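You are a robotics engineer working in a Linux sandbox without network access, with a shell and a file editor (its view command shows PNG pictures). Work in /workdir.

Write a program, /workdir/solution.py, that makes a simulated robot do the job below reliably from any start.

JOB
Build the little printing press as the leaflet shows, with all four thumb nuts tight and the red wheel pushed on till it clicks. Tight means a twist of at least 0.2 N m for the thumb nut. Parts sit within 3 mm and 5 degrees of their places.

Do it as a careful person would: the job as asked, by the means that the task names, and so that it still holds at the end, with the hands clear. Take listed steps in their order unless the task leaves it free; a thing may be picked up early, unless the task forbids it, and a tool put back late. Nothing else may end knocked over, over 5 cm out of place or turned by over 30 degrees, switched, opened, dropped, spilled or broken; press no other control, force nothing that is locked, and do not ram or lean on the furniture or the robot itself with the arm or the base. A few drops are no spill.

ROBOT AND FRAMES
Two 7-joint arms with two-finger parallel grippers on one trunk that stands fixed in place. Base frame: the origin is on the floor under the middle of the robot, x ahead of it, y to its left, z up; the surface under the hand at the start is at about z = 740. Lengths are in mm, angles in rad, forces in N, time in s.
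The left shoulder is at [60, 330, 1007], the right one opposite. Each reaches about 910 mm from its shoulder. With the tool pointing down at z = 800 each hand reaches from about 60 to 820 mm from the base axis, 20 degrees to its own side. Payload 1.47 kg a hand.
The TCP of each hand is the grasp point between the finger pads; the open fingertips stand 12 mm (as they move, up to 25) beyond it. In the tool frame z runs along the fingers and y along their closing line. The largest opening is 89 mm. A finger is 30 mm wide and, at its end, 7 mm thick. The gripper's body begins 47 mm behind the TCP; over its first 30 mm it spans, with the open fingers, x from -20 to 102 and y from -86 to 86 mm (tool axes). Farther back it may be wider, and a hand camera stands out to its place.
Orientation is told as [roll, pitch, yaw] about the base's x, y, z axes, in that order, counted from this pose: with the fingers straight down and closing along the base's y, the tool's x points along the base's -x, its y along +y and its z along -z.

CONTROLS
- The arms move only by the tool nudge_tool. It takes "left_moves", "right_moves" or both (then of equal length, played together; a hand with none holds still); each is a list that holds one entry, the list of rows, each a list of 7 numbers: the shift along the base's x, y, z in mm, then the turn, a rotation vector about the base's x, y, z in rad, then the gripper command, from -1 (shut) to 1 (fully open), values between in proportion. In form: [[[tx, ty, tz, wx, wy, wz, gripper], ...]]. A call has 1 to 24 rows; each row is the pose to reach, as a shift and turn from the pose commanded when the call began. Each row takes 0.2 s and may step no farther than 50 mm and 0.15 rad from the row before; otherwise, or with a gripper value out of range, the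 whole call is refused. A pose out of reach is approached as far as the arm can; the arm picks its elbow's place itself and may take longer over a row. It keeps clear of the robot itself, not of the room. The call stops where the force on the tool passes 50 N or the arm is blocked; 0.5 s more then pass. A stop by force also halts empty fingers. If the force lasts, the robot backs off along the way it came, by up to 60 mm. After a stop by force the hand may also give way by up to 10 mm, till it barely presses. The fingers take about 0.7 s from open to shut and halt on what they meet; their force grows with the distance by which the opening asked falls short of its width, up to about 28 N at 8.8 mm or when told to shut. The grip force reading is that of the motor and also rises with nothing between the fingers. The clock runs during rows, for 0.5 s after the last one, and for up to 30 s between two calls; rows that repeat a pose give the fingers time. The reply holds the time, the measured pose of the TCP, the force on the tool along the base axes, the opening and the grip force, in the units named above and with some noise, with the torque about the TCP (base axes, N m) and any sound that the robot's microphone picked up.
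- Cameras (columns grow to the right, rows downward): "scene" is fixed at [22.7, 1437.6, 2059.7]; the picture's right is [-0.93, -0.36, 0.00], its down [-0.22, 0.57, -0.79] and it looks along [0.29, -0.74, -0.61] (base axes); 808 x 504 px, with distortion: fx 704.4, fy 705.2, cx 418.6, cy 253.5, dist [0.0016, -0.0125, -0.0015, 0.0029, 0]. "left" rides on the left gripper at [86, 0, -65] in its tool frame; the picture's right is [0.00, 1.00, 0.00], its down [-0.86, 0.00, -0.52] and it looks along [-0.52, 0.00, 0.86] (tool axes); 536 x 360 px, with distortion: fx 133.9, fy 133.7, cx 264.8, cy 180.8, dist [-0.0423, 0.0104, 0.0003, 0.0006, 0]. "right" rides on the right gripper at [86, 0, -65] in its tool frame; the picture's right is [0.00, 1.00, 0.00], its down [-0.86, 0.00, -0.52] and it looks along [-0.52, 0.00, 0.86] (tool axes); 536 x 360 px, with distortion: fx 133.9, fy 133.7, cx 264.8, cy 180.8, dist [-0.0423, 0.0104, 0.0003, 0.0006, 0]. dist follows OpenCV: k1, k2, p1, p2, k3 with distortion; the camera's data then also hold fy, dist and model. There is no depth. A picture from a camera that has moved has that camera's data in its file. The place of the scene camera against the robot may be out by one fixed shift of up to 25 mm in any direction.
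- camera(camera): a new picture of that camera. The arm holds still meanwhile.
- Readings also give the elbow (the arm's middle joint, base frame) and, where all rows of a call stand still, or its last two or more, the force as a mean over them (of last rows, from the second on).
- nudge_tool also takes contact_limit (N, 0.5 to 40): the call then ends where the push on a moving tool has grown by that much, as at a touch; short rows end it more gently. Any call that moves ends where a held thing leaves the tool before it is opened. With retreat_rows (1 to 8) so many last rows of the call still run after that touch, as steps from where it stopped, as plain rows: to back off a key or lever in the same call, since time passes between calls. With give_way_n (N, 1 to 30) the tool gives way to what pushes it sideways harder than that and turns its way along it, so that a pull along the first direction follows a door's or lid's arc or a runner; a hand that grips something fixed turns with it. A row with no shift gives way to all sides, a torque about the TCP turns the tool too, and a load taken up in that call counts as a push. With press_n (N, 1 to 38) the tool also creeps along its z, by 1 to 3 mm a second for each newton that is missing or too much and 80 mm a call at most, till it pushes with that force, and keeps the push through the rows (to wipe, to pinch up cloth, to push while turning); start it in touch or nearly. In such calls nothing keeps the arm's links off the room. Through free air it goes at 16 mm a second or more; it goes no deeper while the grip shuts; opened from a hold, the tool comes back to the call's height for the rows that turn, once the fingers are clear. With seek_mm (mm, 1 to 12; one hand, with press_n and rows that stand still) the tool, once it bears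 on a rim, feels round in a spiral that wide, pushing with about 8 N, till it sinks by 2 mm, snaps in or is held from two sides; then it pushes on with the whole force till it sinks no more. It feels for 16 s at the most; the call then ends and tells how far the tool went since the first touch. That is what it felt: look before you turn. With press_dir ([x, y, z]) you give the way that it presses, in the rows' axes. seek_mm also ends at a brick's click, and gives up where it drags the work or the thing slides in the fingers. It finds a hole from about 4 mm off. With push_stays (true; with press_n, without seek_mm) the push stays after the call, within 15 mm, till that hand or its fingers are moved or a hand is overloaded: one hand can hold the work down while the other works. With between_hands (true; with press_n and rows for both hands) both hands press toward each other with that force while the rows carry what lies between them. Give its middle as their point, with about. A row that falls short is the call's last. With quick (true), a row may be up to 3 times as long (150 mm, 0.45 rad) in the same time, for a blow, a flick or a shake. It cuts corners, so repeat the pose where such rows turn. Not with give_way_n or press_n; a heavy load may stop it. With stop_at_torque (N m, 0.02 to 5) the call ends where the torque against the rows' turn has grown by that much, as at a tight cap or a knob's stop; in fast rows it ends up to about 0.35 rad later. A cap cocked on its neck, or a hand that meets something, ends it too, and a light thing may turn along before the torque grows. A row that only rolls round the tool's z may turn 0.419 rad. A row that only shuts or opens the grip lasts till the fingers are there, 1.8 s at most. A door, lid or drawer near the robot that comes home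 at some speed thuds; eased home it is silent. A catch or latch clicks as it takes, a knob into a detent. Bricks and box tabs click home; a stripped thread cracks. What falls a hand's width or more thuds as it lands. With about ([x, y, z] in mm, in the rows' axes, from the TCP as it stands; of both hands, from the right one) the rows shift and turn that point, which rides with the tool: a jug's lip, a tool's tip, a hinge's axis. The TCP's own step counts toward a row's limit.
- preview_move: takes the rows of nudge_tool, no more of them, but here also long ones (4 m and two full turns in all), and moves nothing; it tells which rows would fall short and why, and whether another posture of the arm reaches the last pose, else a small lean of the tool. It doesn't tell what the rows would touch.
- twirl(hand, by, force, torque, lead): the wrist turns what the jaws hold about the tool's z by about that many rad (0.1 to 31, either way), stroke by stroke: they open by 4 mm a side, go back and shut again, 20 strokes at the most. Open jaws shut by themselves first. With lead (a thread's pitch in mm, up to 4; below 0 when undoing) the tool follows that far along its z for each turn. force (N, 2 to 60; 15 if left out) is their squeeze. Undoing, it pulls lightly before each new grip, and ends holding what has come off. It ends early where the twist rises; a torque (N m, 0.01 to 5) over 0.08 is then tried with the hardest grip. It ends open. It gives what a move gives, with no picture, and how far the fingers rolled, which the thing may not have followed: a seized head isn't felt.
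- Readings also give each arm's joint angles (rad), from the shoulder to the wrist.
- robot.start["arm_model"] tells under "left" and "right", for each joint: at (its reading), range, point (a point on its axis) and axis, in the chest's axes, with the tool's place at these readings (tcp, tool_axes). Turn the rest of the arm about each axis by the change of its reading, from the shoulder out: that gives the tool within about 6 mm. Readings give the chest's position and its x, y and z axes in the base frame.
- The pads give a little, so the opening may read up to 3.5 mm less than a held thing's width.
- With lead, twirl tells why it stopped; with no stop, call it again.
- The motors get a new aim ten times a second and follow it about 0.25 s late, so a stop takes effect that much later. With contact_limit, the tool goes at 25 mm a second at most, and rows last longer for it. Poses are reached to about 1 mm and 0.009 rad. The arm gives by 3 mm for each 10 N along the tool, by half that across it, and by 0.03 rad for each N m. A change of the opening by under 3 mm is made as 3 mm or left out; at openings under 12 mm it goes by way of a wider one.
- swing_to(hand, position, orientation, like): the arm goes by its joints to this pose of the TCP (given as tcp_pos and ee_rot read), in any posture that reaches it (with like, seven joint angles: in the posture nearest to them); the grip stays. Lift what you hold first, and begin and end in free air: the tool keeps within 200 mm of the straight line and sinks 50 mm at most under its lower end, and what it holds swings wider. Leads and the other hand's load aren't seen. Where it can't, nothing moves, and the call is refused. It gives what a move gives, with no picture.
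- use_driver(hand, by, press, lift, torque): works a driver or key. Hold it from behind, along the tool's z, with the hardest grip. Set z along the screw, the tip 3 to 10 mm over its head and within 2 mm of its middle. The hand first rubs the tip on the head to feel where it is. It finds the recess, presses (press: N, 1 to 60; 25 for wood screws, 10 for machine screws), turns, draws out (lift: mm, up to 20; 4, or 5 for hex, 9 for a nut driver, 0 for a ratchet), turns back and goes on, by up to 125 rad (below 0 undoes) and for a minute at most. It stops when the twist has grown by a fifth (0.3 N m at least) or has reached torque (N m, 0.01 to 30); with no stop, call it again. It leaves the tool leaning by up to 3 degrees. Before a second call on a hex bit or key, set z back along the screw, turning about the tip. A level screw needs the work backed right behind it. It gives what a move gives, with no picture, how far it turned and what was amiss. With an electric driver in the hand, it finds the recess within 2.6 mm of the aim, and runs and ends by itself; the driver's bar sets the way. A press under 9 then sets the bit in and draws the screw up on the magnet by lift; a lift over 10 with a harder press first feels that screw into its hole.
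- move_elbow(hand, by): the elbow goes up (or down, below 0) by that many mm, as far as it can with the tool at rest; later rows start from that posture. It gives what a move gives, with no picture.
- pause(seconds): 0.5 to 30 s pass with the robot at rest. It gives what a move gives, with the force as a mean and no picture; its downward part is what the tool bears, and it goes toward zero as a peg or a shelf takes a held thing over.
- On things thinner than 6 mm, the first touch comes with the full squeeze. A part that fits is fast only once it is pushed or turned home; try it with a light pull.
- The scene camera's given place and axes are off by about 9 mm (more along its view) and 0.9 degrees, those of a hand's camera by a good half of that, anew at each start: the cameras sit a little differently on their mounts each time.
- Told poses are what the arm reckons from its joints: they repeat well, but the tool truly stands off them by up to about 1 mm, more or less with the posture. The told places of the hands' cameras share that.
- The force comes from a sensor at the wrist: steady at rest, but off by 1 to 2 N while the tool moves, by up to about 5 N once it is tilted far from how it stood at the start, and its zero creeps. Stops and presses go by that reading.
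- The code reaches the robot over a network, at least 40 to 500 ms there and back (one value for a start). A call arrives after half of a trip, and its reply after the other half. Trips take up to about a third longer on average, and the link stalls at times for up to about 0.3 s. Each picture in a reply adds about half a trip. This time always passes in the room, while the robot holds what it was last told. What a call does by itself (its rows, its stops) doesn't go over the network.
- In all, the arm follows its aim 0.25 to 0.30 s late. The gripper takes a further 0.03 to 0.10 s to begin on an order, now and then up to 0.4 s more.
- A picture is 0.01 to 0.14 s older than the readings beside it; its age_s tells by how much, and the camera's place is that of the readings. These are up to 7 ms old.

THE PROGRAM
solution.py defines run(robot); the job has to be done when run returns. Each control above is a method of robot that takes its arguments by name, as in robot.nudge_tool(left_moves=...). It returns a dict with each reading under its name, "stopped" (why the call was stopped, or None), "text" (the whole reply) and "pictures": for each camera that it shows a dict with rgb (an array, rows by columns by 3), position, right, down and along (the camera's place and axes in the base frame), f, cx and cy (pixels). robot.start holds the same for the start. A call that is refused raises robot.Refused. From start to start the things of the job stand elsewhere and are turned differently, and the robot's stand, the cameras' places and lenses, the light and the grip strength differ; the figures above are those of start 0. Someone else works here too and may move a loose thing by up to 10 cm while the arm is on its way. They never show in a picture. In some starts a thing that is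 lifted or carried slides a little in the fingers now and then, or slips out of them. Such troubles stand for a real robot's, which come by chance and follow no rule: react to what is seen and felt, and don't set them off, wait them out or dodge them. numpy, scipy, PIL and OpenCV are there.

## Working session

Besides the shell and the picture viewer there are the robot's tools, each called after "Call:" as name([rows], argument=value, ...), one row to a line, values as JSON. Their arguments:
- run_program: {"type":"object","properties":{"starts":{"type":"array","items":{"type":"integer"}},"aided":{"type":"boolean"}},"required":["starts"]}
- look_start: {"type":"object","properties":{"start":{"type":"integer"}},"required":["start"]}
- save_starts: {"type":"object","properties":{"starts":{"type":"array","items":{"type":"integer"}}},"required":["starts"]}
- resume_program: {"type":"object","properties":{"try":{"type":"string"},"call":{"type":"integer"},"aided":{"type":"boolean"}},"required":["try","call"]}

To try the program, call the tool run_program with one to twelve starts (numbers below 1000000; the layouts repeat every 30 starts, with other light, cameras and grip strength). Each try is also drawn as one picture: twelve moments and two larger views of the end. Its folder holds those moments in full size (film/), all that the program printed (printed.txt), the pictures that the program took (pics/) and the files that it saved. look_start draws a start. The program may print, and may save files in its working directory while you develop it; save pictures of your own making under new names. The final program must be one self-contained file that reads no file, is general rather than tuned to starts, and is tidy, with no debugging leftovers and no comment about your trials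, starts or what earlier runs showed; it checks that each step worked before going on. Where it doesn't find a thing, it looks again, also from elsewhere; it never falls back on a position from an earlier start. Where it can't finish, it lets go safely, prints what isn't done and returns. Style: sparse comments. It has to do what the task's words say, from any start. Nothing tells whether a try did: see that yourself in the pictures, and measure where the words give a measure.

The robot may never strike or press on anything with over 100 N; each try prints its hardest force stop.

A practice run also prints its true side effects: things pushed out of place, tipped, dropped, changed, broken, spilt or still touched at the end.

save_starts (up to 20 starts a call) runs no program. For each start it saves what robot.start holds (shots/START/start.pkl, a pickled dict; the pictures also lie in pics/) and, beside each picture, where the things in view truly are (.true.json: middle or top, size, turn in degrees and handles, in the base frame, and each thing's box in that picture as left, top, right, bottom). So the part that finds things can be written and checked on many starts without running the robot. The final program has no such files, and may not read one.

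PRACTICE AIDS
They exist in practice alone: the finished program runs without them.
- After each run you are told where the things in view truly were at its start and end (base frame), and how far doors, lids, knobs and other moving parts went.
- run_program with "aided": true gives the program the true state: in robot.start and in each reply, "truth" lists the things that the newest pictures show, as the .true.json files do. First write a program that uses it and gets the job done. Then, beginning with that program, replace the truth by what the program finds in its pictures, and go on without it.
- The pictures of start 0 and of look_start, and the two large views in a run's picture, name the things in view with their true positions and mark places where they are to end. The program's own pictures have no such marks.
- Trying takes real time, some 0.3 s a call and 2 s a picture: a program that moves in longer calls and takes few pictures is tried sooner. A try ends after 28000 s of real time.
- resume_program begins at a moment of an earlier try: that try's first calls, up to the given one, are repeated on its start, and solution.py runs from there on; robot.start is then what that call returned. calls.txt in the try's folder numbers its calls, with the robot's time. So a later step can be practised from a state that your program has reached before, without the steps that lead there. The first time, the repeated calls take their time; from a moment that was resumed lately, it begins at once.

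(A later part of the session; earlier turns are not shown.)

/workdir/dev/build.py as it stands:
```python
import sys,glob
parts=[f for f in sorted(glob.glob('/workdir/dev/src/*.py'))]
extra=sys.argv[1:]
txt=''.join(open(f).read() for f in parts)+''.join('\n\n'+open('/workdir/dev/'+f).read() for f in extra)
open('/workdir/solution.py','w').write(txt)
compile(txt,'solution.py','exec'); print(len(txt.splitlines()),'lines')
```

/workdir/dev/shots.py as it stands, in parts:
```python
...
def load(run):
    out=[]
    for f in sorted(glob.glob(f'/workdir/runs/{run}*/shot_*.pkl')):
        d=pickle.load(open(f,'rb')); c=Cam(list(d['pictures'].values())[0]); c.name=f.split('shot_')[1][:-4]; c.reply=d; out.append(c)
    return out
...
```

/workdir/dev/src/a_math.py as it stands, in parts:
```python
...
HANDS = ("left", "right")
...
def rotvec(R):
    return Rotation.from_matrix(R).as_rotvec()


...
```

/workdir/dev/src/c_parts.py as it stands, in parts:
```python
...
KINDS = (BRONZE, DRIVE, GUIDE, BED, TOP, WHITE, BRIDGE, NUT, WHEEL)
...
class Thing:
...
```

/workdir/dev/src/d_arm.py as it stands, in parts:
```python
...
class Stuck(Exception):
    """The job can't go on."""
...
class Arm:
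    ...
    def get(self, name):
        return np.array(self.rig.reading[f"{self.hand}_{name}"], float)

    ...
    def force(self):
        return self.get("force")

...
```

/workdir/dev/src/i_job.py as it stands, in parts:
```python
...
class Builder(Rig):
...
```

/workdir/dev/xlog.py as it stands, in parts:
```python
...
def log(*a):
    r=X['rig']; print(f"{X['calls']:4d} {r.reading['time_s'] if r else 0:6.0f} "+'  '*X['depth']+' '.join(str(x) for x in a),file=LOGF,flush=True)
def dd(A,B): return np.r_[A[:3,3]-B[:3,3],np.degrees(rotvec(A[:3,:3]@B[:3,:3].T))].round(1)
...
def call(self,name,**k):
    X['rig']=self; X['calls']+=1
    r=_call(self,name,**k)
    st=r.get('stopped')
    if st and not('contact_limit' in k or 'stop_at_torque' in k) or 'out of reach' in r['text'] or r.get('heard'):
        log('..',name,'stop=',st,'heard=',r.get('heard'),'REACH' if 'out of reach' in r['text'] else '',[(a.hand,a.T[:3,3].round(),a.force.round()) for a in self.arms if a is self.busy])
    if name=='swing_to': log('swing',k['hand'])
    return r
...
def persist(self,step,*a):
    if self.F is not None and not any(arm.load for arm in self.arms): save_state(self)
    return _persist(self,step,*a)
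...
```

View /workdir/runs/027_start64/film.png

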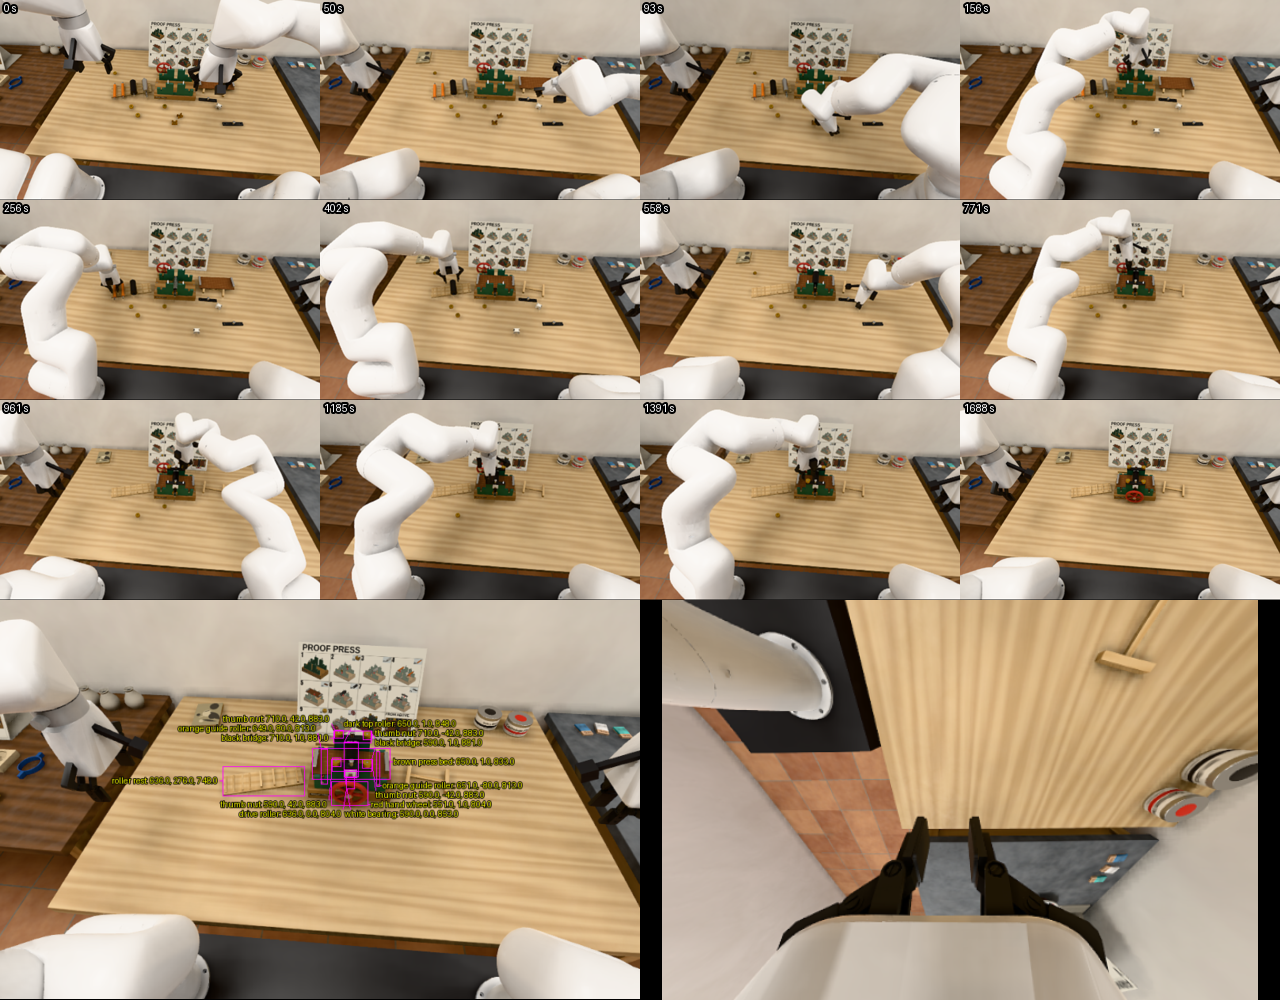

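```bash
cd /workdir/runs/027_start79; grep -n "mount thumb nut 0" log.txt | head -2; awk '$1>=270 && $1<=440' log.txt | cut -c1-170 | head -90
```

```text
155: 262    588 mount thumb nut 0
171: 395   1049 mount thumb nut 0
 271    613     held gap 24.5 truth-est [-1.6 -0.8 26.8]
 271    613   set_in <left thumb nut@[778. 317. 748.] w24.8 gap49 d0 [  14.  -14. -134.]->[ -8. -18. 156.]> 0
 274    620     load 0.63 [-1.2 -0.1 -0.1 -0.   0.  -0. ] truth-est [-0.3 -0.6 -0.2]
 274    620     frame [-0.2 -0.9 -0.1]
 277    626     creep [-0.2 -0.   1.8] [-0.2 -0.3  0.6] STOP
 280    630 frame [ 0.3 -0.6 -0.2]
 280    630 gauge [-0.4  0.8 -0.2] 0.5 2.3 truth-est [-0.1 -0.7 -0.5]
 280    630 tighten thumb nut@[760.  -7. 889.]
 280    630   stroke left 11 [   5.  -24. -168.]
 282    636   creep [-0.1  0.3 -0.4] [0.2 0.  0. ] 
 395   1049   !! Trouble the thumb nut does not get tight
 395   1049 mount thumb nut 0
 395   1049   take <right thumb nut@[760.  -7. 889.] w24.8 gap49 d0 [ 13. -15.  42.]->[ 13. -15.  42.]>
 400   1068     examine 0.29 [-1.2 -0.6 -1.1  0.  -0.   0. ] truth-est [ 1.2 -0.2 -2.4]
 401   1074     creep [ 0.  -0.3  0.1] [-0.2  0.4  0.3] 
 404   1079     !! Trouble the hand was held up
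 404   1079 put_back right
 404   1079   set_down right
 405   1082     !! Trouble the arm was stopped on its way up
 405   1082 put_back right
 405   1082   set_down right
 406   1084     !! Trouble the arm was stopped on its way up
 406   1084 put_back right
 406   1084   set_down right
 407   1086     !! Trouble the arm was stopped on its way up
 407   1086 put_back right
 407   1086   set_down right
 408   1088     !! Trouble the arm was stopped on its way up
 408   1088 put_back right
 408   1088   set_down right
 409   1090     !! Trouble the arm was stopped on its way
 409   1090 put_back right
 409   1090   set_down right
 410   1091     !! Trouble the arm was stopped on its way
 410   1091 put_back right
 410   1091   set_down right
 411   1093     !! Trouble the arm was stopped on its way
 411   1093 put_back right
 411   1093   set_down right
 412   1095     !! Trouble the arm was stopped on its way
 412   1095 put_back right
 412   1095   set_down right
 413   1096     !! Trouble the arm was stopped on its way
 413   1096 put_back right
 413   1096   set_down right
 414   1098     !! Trouble the arm was stopped on its way
 414   1098 put_back right
 414   1098   set_down right
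 415   1100     !! Trouble the arm was stopped on its way
 415   1100 put_back right
 415   1100   set_down right
 416   1102     !! Trouble the arm was stopped on its way
 416   1102 put_back right
 417   1103   creep [  0.   -0.1 168.6] [-0.8 -0.1  1.4] STOP
 417   1103   forget thumb nut@[759.  -9. 889.]
 419   1107 search_near [759.  -9.]
 422   1116   swing right
 428   1126   near [759.  -9.] ['wheel@[812.  55. 797.] lie0 truth-est [ 0.3 -1.1  0.6]'] missing ['thumb nut']
 428   1126 mount thumb nut 0
 428   1126   take <left thumb nut@[544. 290. 748.] w24.8 gap49 d0 [  15.  -13. -131.]->[ -8. -18. 156.]>
 430   1136     swing right
 434   1144     examine 0.62 [-0.   0.2  0.1  0.  -0.   0. ] truth-est [-0.2 -0.7 -1. ]
 435   1150     creep [0.3 0.1 0.7] [-0.1  0.   0. ] 
 437   1153     held gap 23.2 truth-est [-0.2 -0.7 27. ]
 437   1153   set_in <left thumb nut@[544. 290. 748.] w24.8 gap49 d0 [  15.  -13. -131.]->[ -8. -18. 156.]> 0
 440   1161     load 0.62 [-0.9  0.  -0.2 -0.  -0.  -0. ] truth-est [-0.3  0.2 -0. ]
 440   1161     frame [ 0.  -0.8 -0.3]
```

```bash
cd /workdir/dev; cat x1.py; grep -h -B1 -A4 "stroke " ../runs/02[1267]_*/log.txt | grep -E "stroke|tight$" | awk '/stroke/{n=$1; s=$0} /tight$/{print $1-n, s}' | awk '{print $1, $5, $6, $7,$8,$9,$10}' | sort -k3,3n -k1,1n | awk '$3<19 || $1>52' | head -50
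```

```text
import pickle
np.set_printoptions(suppress=True,linewidth=200,precision=2)
def run(robot):
    B=Builder(robot); a=B.arms[1]; B.F=F=flat(650,-150,740)
    for arm in B.arms: arm.swing(B.parking(arm))
    stud=vec(590,-108,891); out=[]
    def probe(gap,yaw,x,y,first):
        R=tool_pose(vec(0,0,0,0,0,yaw))[:3,:3]; H=gripper(gap)[0]
        at=lambda h:pose(stud-R@vec(x,y,0)+h*EZ,R)
        h=40
        while h>-112 and clearance([(H,at(h))],[(FRAME,F)],3)>0.05: h-=0.5
        top=45
        if first: B.travel(a,at(45),gap)
        else: a.line(pose(np.r_[a.T[:2,3],max(at(top)[2,3],a.T[2,3]+6)],R),pose(np.r_[at(0)[:2,3],max(at(top)[2,3],a.T[2,3]+6)],R),at(top),pace=0.5,hold=2)
        a.creep(at(max(h-32,-115)),3)
        P=apply(inv(a.T),stud); out.append((gap,x,y,a.T,a.force,B.reading['stopped']))
        print(round(P[0]),round(P[1]-3-a.gap/2,1),round(fingertip(gap)-P[2],1),'' if B.reading['stopped'] else 'free',end=' | ')
    for k,d in enumerate(np.arange(8,28,1.2)): probe(44,-1.5708,0,22+d,k==0)
    for k,x in enumerate((8,11,14,17,-8,-11,-14,-17)): probe(44,-1.5708,x,36,k==0)
    pickle.dump(out,open('probes.pkl','wb'))
    B.park()
115 left 11 [ 5. -24. -168.]
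43 right 17 [ 16. 1. -88.]
40 left 18 [ 6. -6. -136.]
41 right 18 [ 8. 0. -88.]
42 left 18 [ 6. -6. -136.]
43 left 18 [ 6. -6. -136.]
44 right 18 [ 8. 0. -88.]
46 right 18 [ 8. 0. -88.]
53 left 18 [ 6. -6. -136.]
54 right 18 [ 8. 0. -88.]
56 left 18 [ 6. -6. -136.]
70 right 18 [ 8. 0. -88.]
54 right 19 [ 0. -0. -112.]
54 right 19 [ 0. -0. -88.]
55 right 19 [ 8. 0. -88.]
56 left 19 [ 0. -0. -136.]
56 right 19 [ 0. -0. -96.]
63 right 19 [ 0. -0. -88.]
65 right 19 [ 0. -0. -96.]
79 right 19 [ 0. -0. -88.]
81 left 19 [ 0. -0. -144.]
```

```bash
cd /workdir/runs/027_start71; awk '$1>=275' log.txt | grep -vE "frame \[|creep|swing|held gap|examine|load 0" | cut -c1-200 | grep -vE "search_near|set_down" | head -120
```

```text
 275    674     forget white bearing@[ 612. -535.  753.]
 275    674     !! Trouble the white bearing was missed
 285    695   near [ 612. -535.] ['white bearing@[ 723. -574.  753.] lie0 truth-est [0.9 1.6 0. ]', 'white bearing@[ 581. -492.  753.] lie180 truth-est [0.7 0.7 0.2]'] missing []
 285    695 slide top roller@[ 645. -102.  848.] 10
 285    695   take <right top roller@[ 645. -102.  848.] w40 gap64 d64 [ -0.   0. 180.]->[ -0.   0. 180.]> 0
 293    717   slid [ -4.7  -1.3 108. ] truth-est [ 0.8 -0.2  0.1]
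 293    717 mount white bearing 0
 293    717   take <right white bearing@[ 723. -574.  753.] w18.7 gap43 d19 [ 1. -5. 17.]->[ 5.  0. 90.]>
 300    735   set_in <right white bearing@[ 722. -572.  753.] w18.7 gap43 d19 [ 1. -5. 16.]->[ 5.  0. 90.]> 0
 311    759 gauge [0.5 0.3 4.7] 0.69 1.5 truth-est [-0.   0.7  6.1]
 311    759 push_home white bearing@[ 710. -101.  853.]
 311    759   push right [   0.   -5. -180.]
 320    777   pushed
 320    777 slide top roller@[ 645. -102.  848.] 10
 320    777   take <right top roller@[ 645. -102.  848.] w40 gap64 d64 [ -0.   0. 180.]->[ -0.   0. 180.]> 0
 331    803   slid [  1.1  -1.1 108. ] truth-est [-0.   0.6  0.1]
 331    803 mount white bearing 1
 331    803   shift
 331    803     take <right white bearing@[ 581. -492.  753.] w30.0 gap54 d10 [-38. -33. 131.]->[  0. -40.   0.]>
 345    840       forget white bearing@[399. -10. 759.]
 352    855       near [399. -10.] ['thumb nut@[504.  44. 747.] lie0 truth-est [-0.1  0.6 -0.3]', 'white bearing@[398. -10. 749.] lie90 truth-est [ 0.4  0.6 -0.2]'] missing []
 352    855   shift
 352    855     take <right white bearing@[398. -10. 749.] w30.0 gap54 d6 [  6. -24.  14.]->[ 65.  -0. -90.]>
 367    892       forget white bearing@[400. -11. 759.]
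 374    905       near [400. -11.] ['thumb nut@[504.  44. 747.] lie0 truth-est [-0.1  0.6 -0.3]', 'white bearing@[402. -29. 749.] lie90 truth-est [-0.1  0.4 -0.2]'] missing []
 374    905   shift
 374    905     take <right white bearing@[402. -29. 749.] w30.0 gap54 d6 [25.  2. 94.]->[ 65.  -0. -90.]>
 387    943       forget white bearing@[400. -10. 759.]
 396    958       near [400. -10.] ['thumb nut@[504.  44. 747.] lie0 truth-est [-0.1  0.6 -0.3]'] missing ['white bearing']
 396    958   search
 436   1046       near [ 840. -390.] [] missing ['white bearing']
 473   1137       near [ 841. -397.] [] missing ['white bearing']
 506   1214       near [400. -18.] ['white bearing@[400. -19. 753.] lie0 truth-est [-0.5  1.2 -0.1]'] missing []
 506   1214     searched True
 506   1214   take <right white bearing@[400. -19. 753.] w18.7 gap43 d19 [  -0.   -0. -171.]->[ -0.   0. -90.]>
 517   1241   set_in <right white bearing@[400. -18. 753.] w18.7 gap43 d19 [  -0.   -0. -171.]->[ -0.   0. -90.]> 1
 526   1259 gauge [-0.1  0.1  0.1] 0.66 2.0 truth-est [-0.   0.4  0. ]
 526   1259 push_home white bearing@[ 590. -100.  853.]
 526   1259   push right [   0.    5. -180.]
 533   1274   pushed
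 533   1274 mount bridge 0
 533   1274   take <right bridge@[ 429. -257.  753.] w20.0 gap44 d0 [  0.  -0. -47.]->[ -0.   0. -90.]>
 540   1292   set_in <right bridge@[ 429. -256.  753.] w20.0 gap44 d0 [ -0.  -0. -47.]->[ -0.   0. -90.]> 0
 549   1309 gauge [ 0.1 -0.8 -0.7] 0.67 2.1 truth-est [-0.   0.7  0.2]
 549   1309 mount bridge 1
 549   1309   take <right bridge@[ 501. -392.  753.] w20.0 gap44 d0 [  -0.    0. -124.]->[ -0.   0. -90.]>
 555   1325   set_in <right bridge@[ 502. -392.  753.] w20.0 gap44 d0 [  -0.    0. -124.]->[ -0.   0. -90.]> 1
 564   1342 gauge [-0.5 -0.1 -1.5] 0.72 2.3 truth-est [-0.   1.4  0.2]
 564   1342 mount thumb nut 0
 564   1342   take <right thumb nut@[415. 117. 747.] w24.8 gap49 d0 [   5.   -1. -100.]->[   2.   -5. -156.]>
 570   1361   set_in <right thumb nut@[415. 118. 747.] w24.8 gap49 d0 [   5.   -1. -100.]->[   2.   -5. -156.]> 0
 582   1390 gauge [-1.1 -0.1 -0.4] 0.73 2.7 truth-est [-0.6  0.7 -0.3]
 582   1390 tighten thumb nut@[711. -59. 889.]
 582   1390   stroke right 19 [  8.   0. -88.]
 630   1590   tight
 630   1590 mount thumb nut 1
 630   1590   take <right thumb nut@[504.  44. 747.] w24.8 gap49 d0 [ -0.   0. -87.]->[-0.  0. 48.]>
 636   1607   set_in <right thumb nut@[504.  44. 747.] w24.8 gap49 d0 [ -0.   0. -87.]->[-0.  0. 48.]> 1
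 637   1609     .. nudge_tool stop= stopped in row 8 (right hand): the held thing left the tool; the commanded pose is now the measured one heard= thud  [('right', array([511.,  39., 954.]), array([0.
 637   1609     !! Trouble the thumb nut slipped
 637   1609 forget thumb nut@[511.  39. 934.]
 644   1621   forget thumb nut@[ 571. -181.  747.]
 644   1621   near [511.  39.] [] missing ['thumb nut']
 650   1634   near [ 571. -181.] ['thumb nut@[ 568. -175.  748.] lie39 truth-est [-3.4  0.4  2.6]'] missing []
 650   1634 mount thumb nut 1
 650   1634   take <right thumb nut@[542. 285. 747.] w24.8 gap49 d0 [19. -7. 68.]->[ 13. -15.  42.]>
 657   1654   set_in <right thumb nut@[541. 285. 747.] w24.8 gap49 d0 [19. -7. 68.]->[ 13. -15.  42.]> 1
 666   1671 gauge [ 0.7 -0.   0.4] 0.66 1.3 truth-est [ 0.8  0.9 -0.3]
 666   1671 tighten thumb nut@[ 709. -143.  889.]
 666   1671   stroke right 19 [  0.  -0. -88.]
 713   1891   tight
 713   1891 mount thumb nut 2
 713   1891   shift
 713   1891   make_room thumb nut@[797.  29. 748.]
 713   1891     shift
 713   1891       take <left wheel@[817.  92. 797.] w22.6 gap47 d0 [-11. -23. 155.]->[  0. -25. 180.]>
 727   1928   shift
 727   1928   make_room thumb nut@[797.  29. 748.]
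 727   1928   make_room thumb nut@[ 568. -175.  748.]
 727   1928   forget thumb nut@[797.  29. 748.]
 727   1928   forget thumb nut@[ 568. -175.  748.]
 727   1928   !! Trouble no thumb nut can be taken
 734   1944   near [797.  29.] ['thumb nut@[797.  29. 748.] lie0 truth-est [-0.2  1.4 -0.6]'] missing ['thumb nut']
 742   1962   near [ 568. -175.] ['thumb nut@[ 568. -176.  748.] lie0 truth-est [-3.9 -0.4  4.5]'] missing []
 742   1962 mount thumb nut 2
 742   1962   shift
 742   1962   make_room thumb nut@[797.  29. 748.]
 742   1962   make_room thumb nut@[ 568. -176.  748.]
 742   1962   forget thumb nut@[797.  29. 748.]
 742   1962   forget thumb nut@[ 568. -176.  748.]
 742   1962   !! Trouble no thumb nut can be taken
 748   1978   near [797.  29.] ['thumb nut@[797.  29. 747.] lie0 truth-est [ 0.   1.1 -0.5]'] missing ['thumb nut']
 754   1991   near [ 568. -176.] [] missing ['thumb nut']
 754   1991 mount thumb nut 2
 754   1991   shift
 754   1991   make_room thumb nut@[797.  29. 747.]
 754   1991   forget thumb nut@[797.  29. 747.]
 754   1991   !! Trouble no thumb nut can be taken
 762   2008   near [797.  29.] [] missing ['thumb nut']
 762   2008 mount thumb nut 2
 762   2008   search
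 853   2190       near [797.  29.] ['thumb nut@[797.  29. 748.] lie0 truth-est [-0.2  1.4 -0.6]'] missing ['thumb nut']
 862   2208       near [ 567. -174.] ['thumb nut@[ 568. -174.  750.] lie44 truth-est [-2.6 -0.7 -0.2]'] missing []
 862   2208     searched True
 862   2208   shift
 862   2208   make_room thumb nut@[797.  29. 748.]
 862   2208   make_room thumb nut@[ 568. -174.  750.]
 862   2208   forget thumb nut@[797.  29. 748.]
 862   2208   forget thumb nut@[ 568. -174.  750.]
 862   2208   !! Trouble no thumb nut can be taken
 870   2225   near [797.  29.] ['thumb nut@[797.  29. 747.] lie0 truth-est [ 0.1  1.  -0.4]'] missing ['thumb nut']
 876   2238   near [ 568. -174.] ['thumb nut@[ 567. -175.  751.] lie44 truth-est [-2.7  0.5 -0.3]'] missing []
 876   2238 mount thumb nut 2
 876   2238   shift
 876   2238   make_room thumb nut@[797.  29. 747.]
 876   2238   make_room thumb nut@[ 567. -175.  751.]
 876   2238   forget thumb nut@[797.  29. 747.]
 876   2238   forget thumb nut@[ 567. -175.  751.]
 876   2238   !! Trouble no thumb nut can be taken
 882   2252   near [797.  29.] ['thumb nut@[797.  29. 747.] lie0 truth-est [-0.   1.  -0.5]'] missing ['thumb nut']
```

```bash
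cd /workdir/dev; cat > xres.py <<'E'
def restore(robot,path):
    d=pickle.load(open(path,'rb')); K={k.name:k for k in KINDS}
    class Fake: start=d['reading']
    B=Builder(Fake); B.robot=robot; B.reading.update(robot.start); B.leaflet=d['leaflet']; B.F=d['F']; X['rig']=B; X['calls']=int(path[-8:-4])
    for n,T,seat in d['things']: t=Thing(K[n],T); t.seat=seat; B.things.append(t)
    B.rests=[(K[n].rest,T) for n,T in d['rests']]; B.slots=[(K[n],T) for n,T in d['slots']]; B.open=[(K[n],s) for n,s in d['open']]
    for a,m,g in zip(B.arms,d['mounts'],d['asked']): a.mount=m; a.asked=g
    B.busy=d['busy'] and B.arms[HANDS.index(d['busy'])]
    return B
def carry_on(B,n=99):
    try:
        while B.open and n:
            B.persist(B.fit,*B.open[0]); B.open.pop(0); n-=1
    except Stuck as e: print('stuck',e)
    log('end')
E
cat > x2.py <<'E'
STATE='/workdir/runs/027_start79/state_0262.pkl'
_nudge=Arm.nudge
def nudge(self,way,gaps,**mode):
    T0=self.T; r=_nudge(self,way,gaps,**mode)
    if X['tag']=='tighten':
        X['n']=X.get('n',0)+1
        v=self.rig.call('camera',camera=self.hand); t=[t for t in v['truth'] if t['name']=='thumb nut']; t=min(t,key=lambda t:np.linalg.norm(t['centre']-self.T[:3,3]))
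        log('N',len(way)-1,'turn',round(np.degrees(rotvec(self.T[:3,:3]@T0[:3,:3].T)[2])),'err',dd(self.T,way[-1]),'gap',self.gap,'F',self.force.round(1),'M',self.get('ft_torque').round(2),bool(r['stopped']),'nut',t['centre'],t['yaw'],{k:v for k,v in t.items() if k in('tilt','size')})
        if X['n']>34: raise Stuck('enough')
    return r
Arm.nudge=nudge
def run(robot): carry_on(restore(robot,STATE),1)
E
python build.py xlog.py xres.py x2.py
```

```text
2036 lines
```

Call:
resume_program(try="027_start79", call=262, aided=true)

```text
start 79: the program ran to its end; ended at 751 s after 89 calls; force stops 0; side effects: press nut is still touched; picture: runs/028_start79/film.png
truly, at the start (base frame, mm): bronze bearing middle [533.0, -229.0, 750.0], turned 31.0 degrees; white bearing middle [583.0, -161.0, 753.0], turned 17.0 degrees; black bridge middle [530.0, -65.0, 753.0], turned 81.0 degrees; bronze bearing middle [632.0, -233.0, 750.0], turned 59.0 degrees; white bearing middle [550.0, -488.0, 753.0], turned -8.0 degrees; black bridge middle [510.0, -378.0, 753.0], turned 56.0 degrees; drive roller middle [629.0, 169.0, 766.0], turned -94.0 degrees; dark top roller middle [649.0, 242.0, 768.0], turned -94.0 degrees; orange guide roller middle [654.0, 309.0, 757.0], turned -94.0 degrees; orange guide roller middle [658.0, 359.0, 757.0], turned -94.0 degrees; brown press bed middle [785.0, -346.0, 767.0], turned -88.0 degrees; thumb nut middle [495.0, 262.0, 747.0], turned 34.0 degrees; thumb nut middle [565.0, 42.0, 747.0], turned -21.0 degrees; thumb nut middle [777.0, 316.0, 747.0], turned 127.0 degrees; thumb nut middle [544.0, 289.0, 747.0], turned -20.0 degrees; red hand wheel middle [812.0, 54.0, 798.0], turned -87.0 degrees
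truly, at the end (base frame, mm): bronze bearing middle [640.0, -50.0, 801.0], turned 90.0 degrees; white bearing middle [640.0, -50.0, 853.0], turned -90.0 degrees; black bridge middle [761.0, -49.0, 881.0], turned -90.0 degrees; black bridge middle [640.0, -49.0, 881.0], turned 90.0 degrees; drive roller middle [687.0, -50.0, 804.0], turned -90.0 degrees; dark top roller middle [701.0, -50.0, 848.0], turned 90.0 degrees; orange guide roller middle [700.0, -130.0, 813.0], turned -90.0 degrees; orange guide roller middle [700.0, 30.0, 813.0], turned -90.0 degrees; brown press bed middle [699.0, -50.0, 833.0], turned -90.0 degrees; thumb nut middle [495.0, 262.0, 747.0], turned 34.0 degrees; thumb nut middle [565.0, 42.0, 747.0], turned -21.0 degrees; thumb nut middle [760.0, -8.0, 886.0], turned 1.0 degrees; thumb nut middle [544.0, 289.0, 747.0], turned -20.0 degrees; red hand wheel middle [812.0, 54.0, 798.0], turned -87.0 degrees; wheel rest middle [811.0, 54.0, 755.0], turned -87.0 degrees; leaflet middle [966.0, -166.0, 873.0], turned -91.0 degrees
stuck enough
```

```bash
cut -c1-200 /workdir/runs/028_start79/log.txt | tail -46
```

```text
 280    628 tighten thumb nut@[760.  -7. 889.]
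 280    628   stroke left 11 [   5.  -24. -168.]
 282    631   N 10 turn 36 err [-0.3  0.4  0.  -0.1 -0.2  0. ] gap 33.5 F [-0.3 -0.3  0.2] M [ 0.04 -0.06  0.01] False nut [760.0, -8.0, 889.0] 55.0 {'size': [25.0, 25.0, 15.0], 'tilt': 0}
 284    634   N 10 turn 0 err [0.2 0.2 0.  0.  0.3 0.1] gap 33.5 F [-0.4 -0.4  0.2] M [ 0.05 -0.07  0.02] False nut [760.0, -8.0, 889.0] 55.0 {'size': [25.0, 25.0, 15.0], 'tilt': 0}
 284    634   creep [0.2 0.2 0. ] [-0.1 -0.1  0. ] 
 286    636   N 1 turn 0 err [ 0.  -0.5  0.  -0.   0.  -0.1] gap 24.8 F [ 0.2 -1.6  0.2] M [ 0.04 -0.08 -0.01] False nut [760.0, -8.0, 889.0] 55.0 {'size': [25.0, 25.0, 15.0], 'tilt': 0}
 288    639   N 10 turn -80 err [-0.3 -1.  -0.2 -0.2  0.1 -0.2] gap 24.8 F [-1.  -2.6 -0.2] M [ 0.05 -0.01 -0.02] False nut [760.0, -8.0, 889.0] -25.0 {'size': [25.0, 25.0, 15.0], 'tilt': 0}
 290    643   N 14 turn 80 err [ 0.3 -0.5 -0.7  0.1 -0.1 -0.1] gap 24.8 F [ 1.  -2.8  0.2] M [-0.03 -0.09 -0.01] False nut [760.0, -8.0, 889.0] -25.0 {'size': [25.0, 25.0, 15.0], 'tilt': 0}
 292    646   N 10 turn -80 err [-0.5 -0.3 -0.7  0.1  0.2  0.1] gap 24.5 F [ 0.4 -3.9 -0.5] M [-0.02  0.02 -0.02] False nut [760.0, -8.0, 889.0] -102.0 {'size': [25.0, 25.0, 15.0], 'tilt': 0}
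 294    650   N 13 turn 80 err [ 0.5 -0.3  2.   0.2  0.  -0.2] gap 23.2 F [ 1.2 -3.   0. ] M [ 0.01 -0.11 -0.03] False nut [760.0, -8.0, 889.0] -101.0 {'size': [25.0, 25.0, 15.0], 'tilt': 0}
 296    653   N 10 turn -80 err [-0.1 -1.4  1.9 -0.2 -0.1  0.2] gap 23.2 F [ 1.4 -4.8  2.4] M [-0.11  0.1  -0.03] False nut [760.0, -8.0, 889.0] 179.0 {'size': [25.0, 25.0, 15.0], 'tilt': 0}
 298    658   N 13 turn 80 err [-0.4 -0.4 -2.8 -0.4  0.2 -0.1] gap 23.9 F [ 1.5 -5.1  0.1] M [ 0.06 -0.11  0.  ] False nut [760.0, -8.0, 889.0] 176.0 {'size': [25.0, 25.0, 15.0], 'tilt': 0}
 300    661   N 10 turn -80 err [-0.7  0.1 -2.8 -0.1 -0.   0. ] gap 23.2 F [ 4.4 -5.9 -2.9] M [-0.02  0.19 -0.02] False nut [760.0, -8.0, 889.0] 91.0 {'size': [25.0, 25.0, 15.0], 'tilt': 0}
 302    666   N 13 turn 80 err [ 1.5 -0.1  4.4  0.3 -0.1 -0.1] gap 24.8 F [ 0.9 -4.8  0.2] M [-0.06 -0.12 -0.03] False nut [760.0, -8.0, 889.0] 110.0 {'size': [25.0, 25.0, 15.0], 'tilt': 0}
 304    669   N 10 turn -80 err [-0.5  0.   4.5 -0.4 -0.3  0.3] gap 23.2 F [-0.9 -4.5  5.4] M [-0.12  0.09 -0.06] False nut [760.0, -8.0, 888.0] 40.0 {'size': [25.0, 25.0, 15.0], 'tilt': 0}
 306    674   N 13 turn 79 err [-0.2 -0.1 -5.9 -0.5  0.8 -0.7] gap 23.2 F [ 1.  -5.4  0.1] M [-0.02 -0.04 -0.04] False nut [760.0, -8.0, 888.0] 36.0 {'size': [25.0, 25.0, 15.0], 'tilt': 0}
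 308    677   N 10 turn -79 err [-0.5 -0.2 -6.3 -0.1 -0.   0.4] gap 23.2 F [ 5.5 -7.7 -5.5] M [ 0.05  0.09 -0.01] False nut [760.0, -8.0, 888.0] -43.0 {'size': [25.0, 25.0, 15.0], 'tilt': 0}
 310    682   N 13 turn 79 err [-0.   1.3 10.9  0.2 -0.  -0.2] gap 0.0 F [-2.8 -2.9  4.7] M [0.01 0.   0.02] False nut [760.0, -8.0, 888.0] -42.0 {'size': [25.0, 25.0, 15.0], 'tilt': 0}
 312    684   N 1 turn 0 err [-0.2  0.2  0.  -0.1 -0.   0.1] gap 32.9 F [-0.3 -0.5  0.2] M [ 0.08 -0.05  0.02] False nut [760.0, -8.0, 888.0] -42.0 {'size': [25.0, 25.0, 15.0], 'tilt': 0}
 314    686   N 4 turn 0 err [ 1.2  3.  -4.8  0.   0.  -0. ] gap 32.9 F [-0.1 -0.6  0. ] M [ 0.08 -0.05  0.03] False nut [760.0, -8.0, 888.0] -42.0 {'size': [25.0, 25.0, 15.0], 'tilt': 0}
 314    686   !! Trouble the thumb nut does not get tight
 315    686 frame [ 0.1 -0.7 -0.2]
 315    686 gauge [-0.3  0.3 -0.5] 0.67 1.0 truth-est [-0.4 -0.9 -1.4]
 315    686 tighten thumb nut@[760.  -7. 889.]
 315    686   stroke left 11 [   5.  -24. -168.]
 317    688   N 3 turn 0 err [ 0.1 -0.4  0.7  0.2 -0.  -0.2] gap 32.9 F [-0.3 -0.6  0.2] M [ 0.08 -0.06  0.03] False nut [760.0, -8.0, 888.0] -42.0 {'size': [25.0, 25.0, 15.0], 'tilt': 0}
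 319    691   N 10 turn 1 err [-0.1  0.2 -0.7  0.2 -0.   0.4] gap 32.9 F [-0.4 -0.6  0. ] M [ 0.08 -0.08  0.02] False nut [760.0, -8.0, 888.0] -42.0 {'size': [25.0, 25.0, 15.0], 'tilt': 0}
 319    691   creep [-0.1  0.2 -0.7] [-0.1  0.  -0.2] 
 321    692   N 1 turn 0 err [ 0.1 -0.7  0.  -0.1 -0.  -0.2] gap 24.5 F [ 0.4 -2.8  0.2] M [ 0.03 -0.07 -0.01] False nut [760.0, -8.0, 888.0] -43.0 {'size': [25.0, 25.0, 15.0], 'tilt': 0}
 323    695   N 10 turn -80 err [-0.2 -1.  -0.8  0.   0.1  0.1] gap 24.5 F [ 1.2 -3.5 -0.4] M [-0.02 -0.02 -0.03] False nut [760.0, -8.0, 888.0] -123.0 {'size': [25.0, 25.0, 15.0], 'tilt': 0}
 325    700   N 13 turn 80 err [ 0.3 -0.3  0.8 -0.2  0.1 -0.1] gap 24.8 F [ 1.1 -3.2  0.2] M [ 0.02 -0.1  -0.01] False nut [760.0, -8.0, 888.0] -124.0 {'size': [25.0, 25.0, 15.0], 'tilt': 0}
 327    703   N 10 turn -80 err [-0.4 -0.8  0.7 -0.4 -0.3 -0.1] gap 24.8 F [ 3.6 -5.6 -0.4] M [-0.09  0.04  0.01] False nut [760.0, -8.0, 888.0] 156.0 {'size': [25.0, 25.0, 15.0], 'tilt': 0}
 329    708   N 14 turn 80 err [ 0.4  0.  -0.5  0.   0.4 -0.1] gap 24.5 F [ 2.7 -4.8  0.2] M [ 0.02 -0.11 -0.02] False nut [760.0, -8.0, 888.0] 158.0 {'size': [25.0, 25.0, 15.0], 'tilt': 0}
 331    711   N 10 turn -80 err [-0.7  0.5 -0.7 -0.2 -0.1 -0.1] gap 23.2 F [ 1.5 -4.4 -0.2] M [-0.11  0.1  -0.05] False nut [760.0, -8.0, 888.0] 89.0 {'size': [25.0, 25.0, 15.0], 'tilt': 0}
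 333    716   N 14 turn 80 err [-0.1 -0.4  1.  -0.4  0.4  0. ] gap 23.2 F [-0.5 -3.5  0.1] M [ 0.03 -0.02  0.01] False nut [760.0, -8.0, 888.0] 80.0 {'size': [25.0, 25.0, 15.0], 'tilt': 0}
 335    719   N 10 turn -80 err [-0.6 -0.5  0.4 -0.4 -0.4 -0.1] gap 23.2 F [ 2.4 -5.5  0.5] M [-0.12  0.12 -0.02] False nut [760.0, -8.0, 887.0] 0.0 {'size': [25.0, 25.0, 15.0], 'tilt': 0}
 337    724   N 14 turn 80 err [ 1.2 -0.2 -0.4 -0.5  0.4  0.1] gap 24.8 F [ 2.  -4.9  0.1] M [ 0.01 -0.06 -0.01] False nut [760.0, -8.0, 887.0] 3.0 {'size': [25.0, 25.0, 15.0], 'tilt': 0}
 339    727   N 10 turn -80 err [-1.2  0.6 -0.8 -0.2 -0.2  0.5] gap 23.2 F [ 1.9 -5.  -0.4] M [-0.05  0.06 -0.04] False nut [760.0, -8.0, 887.0] -89.0 {'size': [25.0, 25.0, 15.0], 'tilt': 0}
 341    732   N 13 turn 79 err [ 0.8  0.   0.9 -0.2  0.3 -0.4] gap 23.9 F [ 1.  -4.4  0. ] M [ 0.01 -0.09  0.  ] False nut [760.0, -8.0, 887.0] -93.0 {'size': [25.0, 25.0, 15.0], 'tilt': 0}
 343    735   N 10 turn -79 err [-0.8 -0.2  0.5 -0.6 -0.5  0.1] gap 23.2 F [ 1.8 -5.   0.8] M [-0.01  0.11 -0.02] False nut [760.0, -8.0, 887.0] -179.0 {'size': [25.0, 25.0, 15.0], 'tilt': 0}
 345    740   N 13 turn 80 err [ 0.9 -0.2 -0.5 -0.3  0.3  0. ] gap 24.5 F [ 1.4 -4.8  0.3] M [ 0.02 -0.08  0.  ] False nut [760.0, -8.0, 887.0] 179.0 {'size': [25.0, 25.0, 15.0], 'tilt': 0}
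 347    743   N 10 turn -80 err [-0.6 -0.1 -0.4 -0.2 -0.2 -0. ] gap 23.2 F [ 1.9 -4.7 -0.4] M [-0.05  0.07 -0.01] False nut [760.0, -8.0, 887.0] 91.0 {'size': [25.0, 25.0, 15.0], 'tilt': 0}
 349    748   N 14 turn 80 err [ 0.3 -0.3  0.2 -0.1  0.3 -0.3] gap 23.9 F [ 1.1 -4.6  0.3] M [ 0.03 -0.09  0.  ] False nut [760.0, -8.0, 887.0] 87.0 {'size': [25.0, 25.0, 15.0], 'tilt': 0}
 351    751   N 10 turn -80 err [-0.8  0.1 -0.2 -0.2 -0.1  0.2] gap 23.2 F [ 1.8 -5.4 -0.3] M [-0.06  0.13 -0.02] False nut [760.0, -8.0, 886.0] 1.0 {'size': [25.0, 25.0, 15.0], 'tilt': 0}
 351    751   !! Stuck enough
 351    751 end
```

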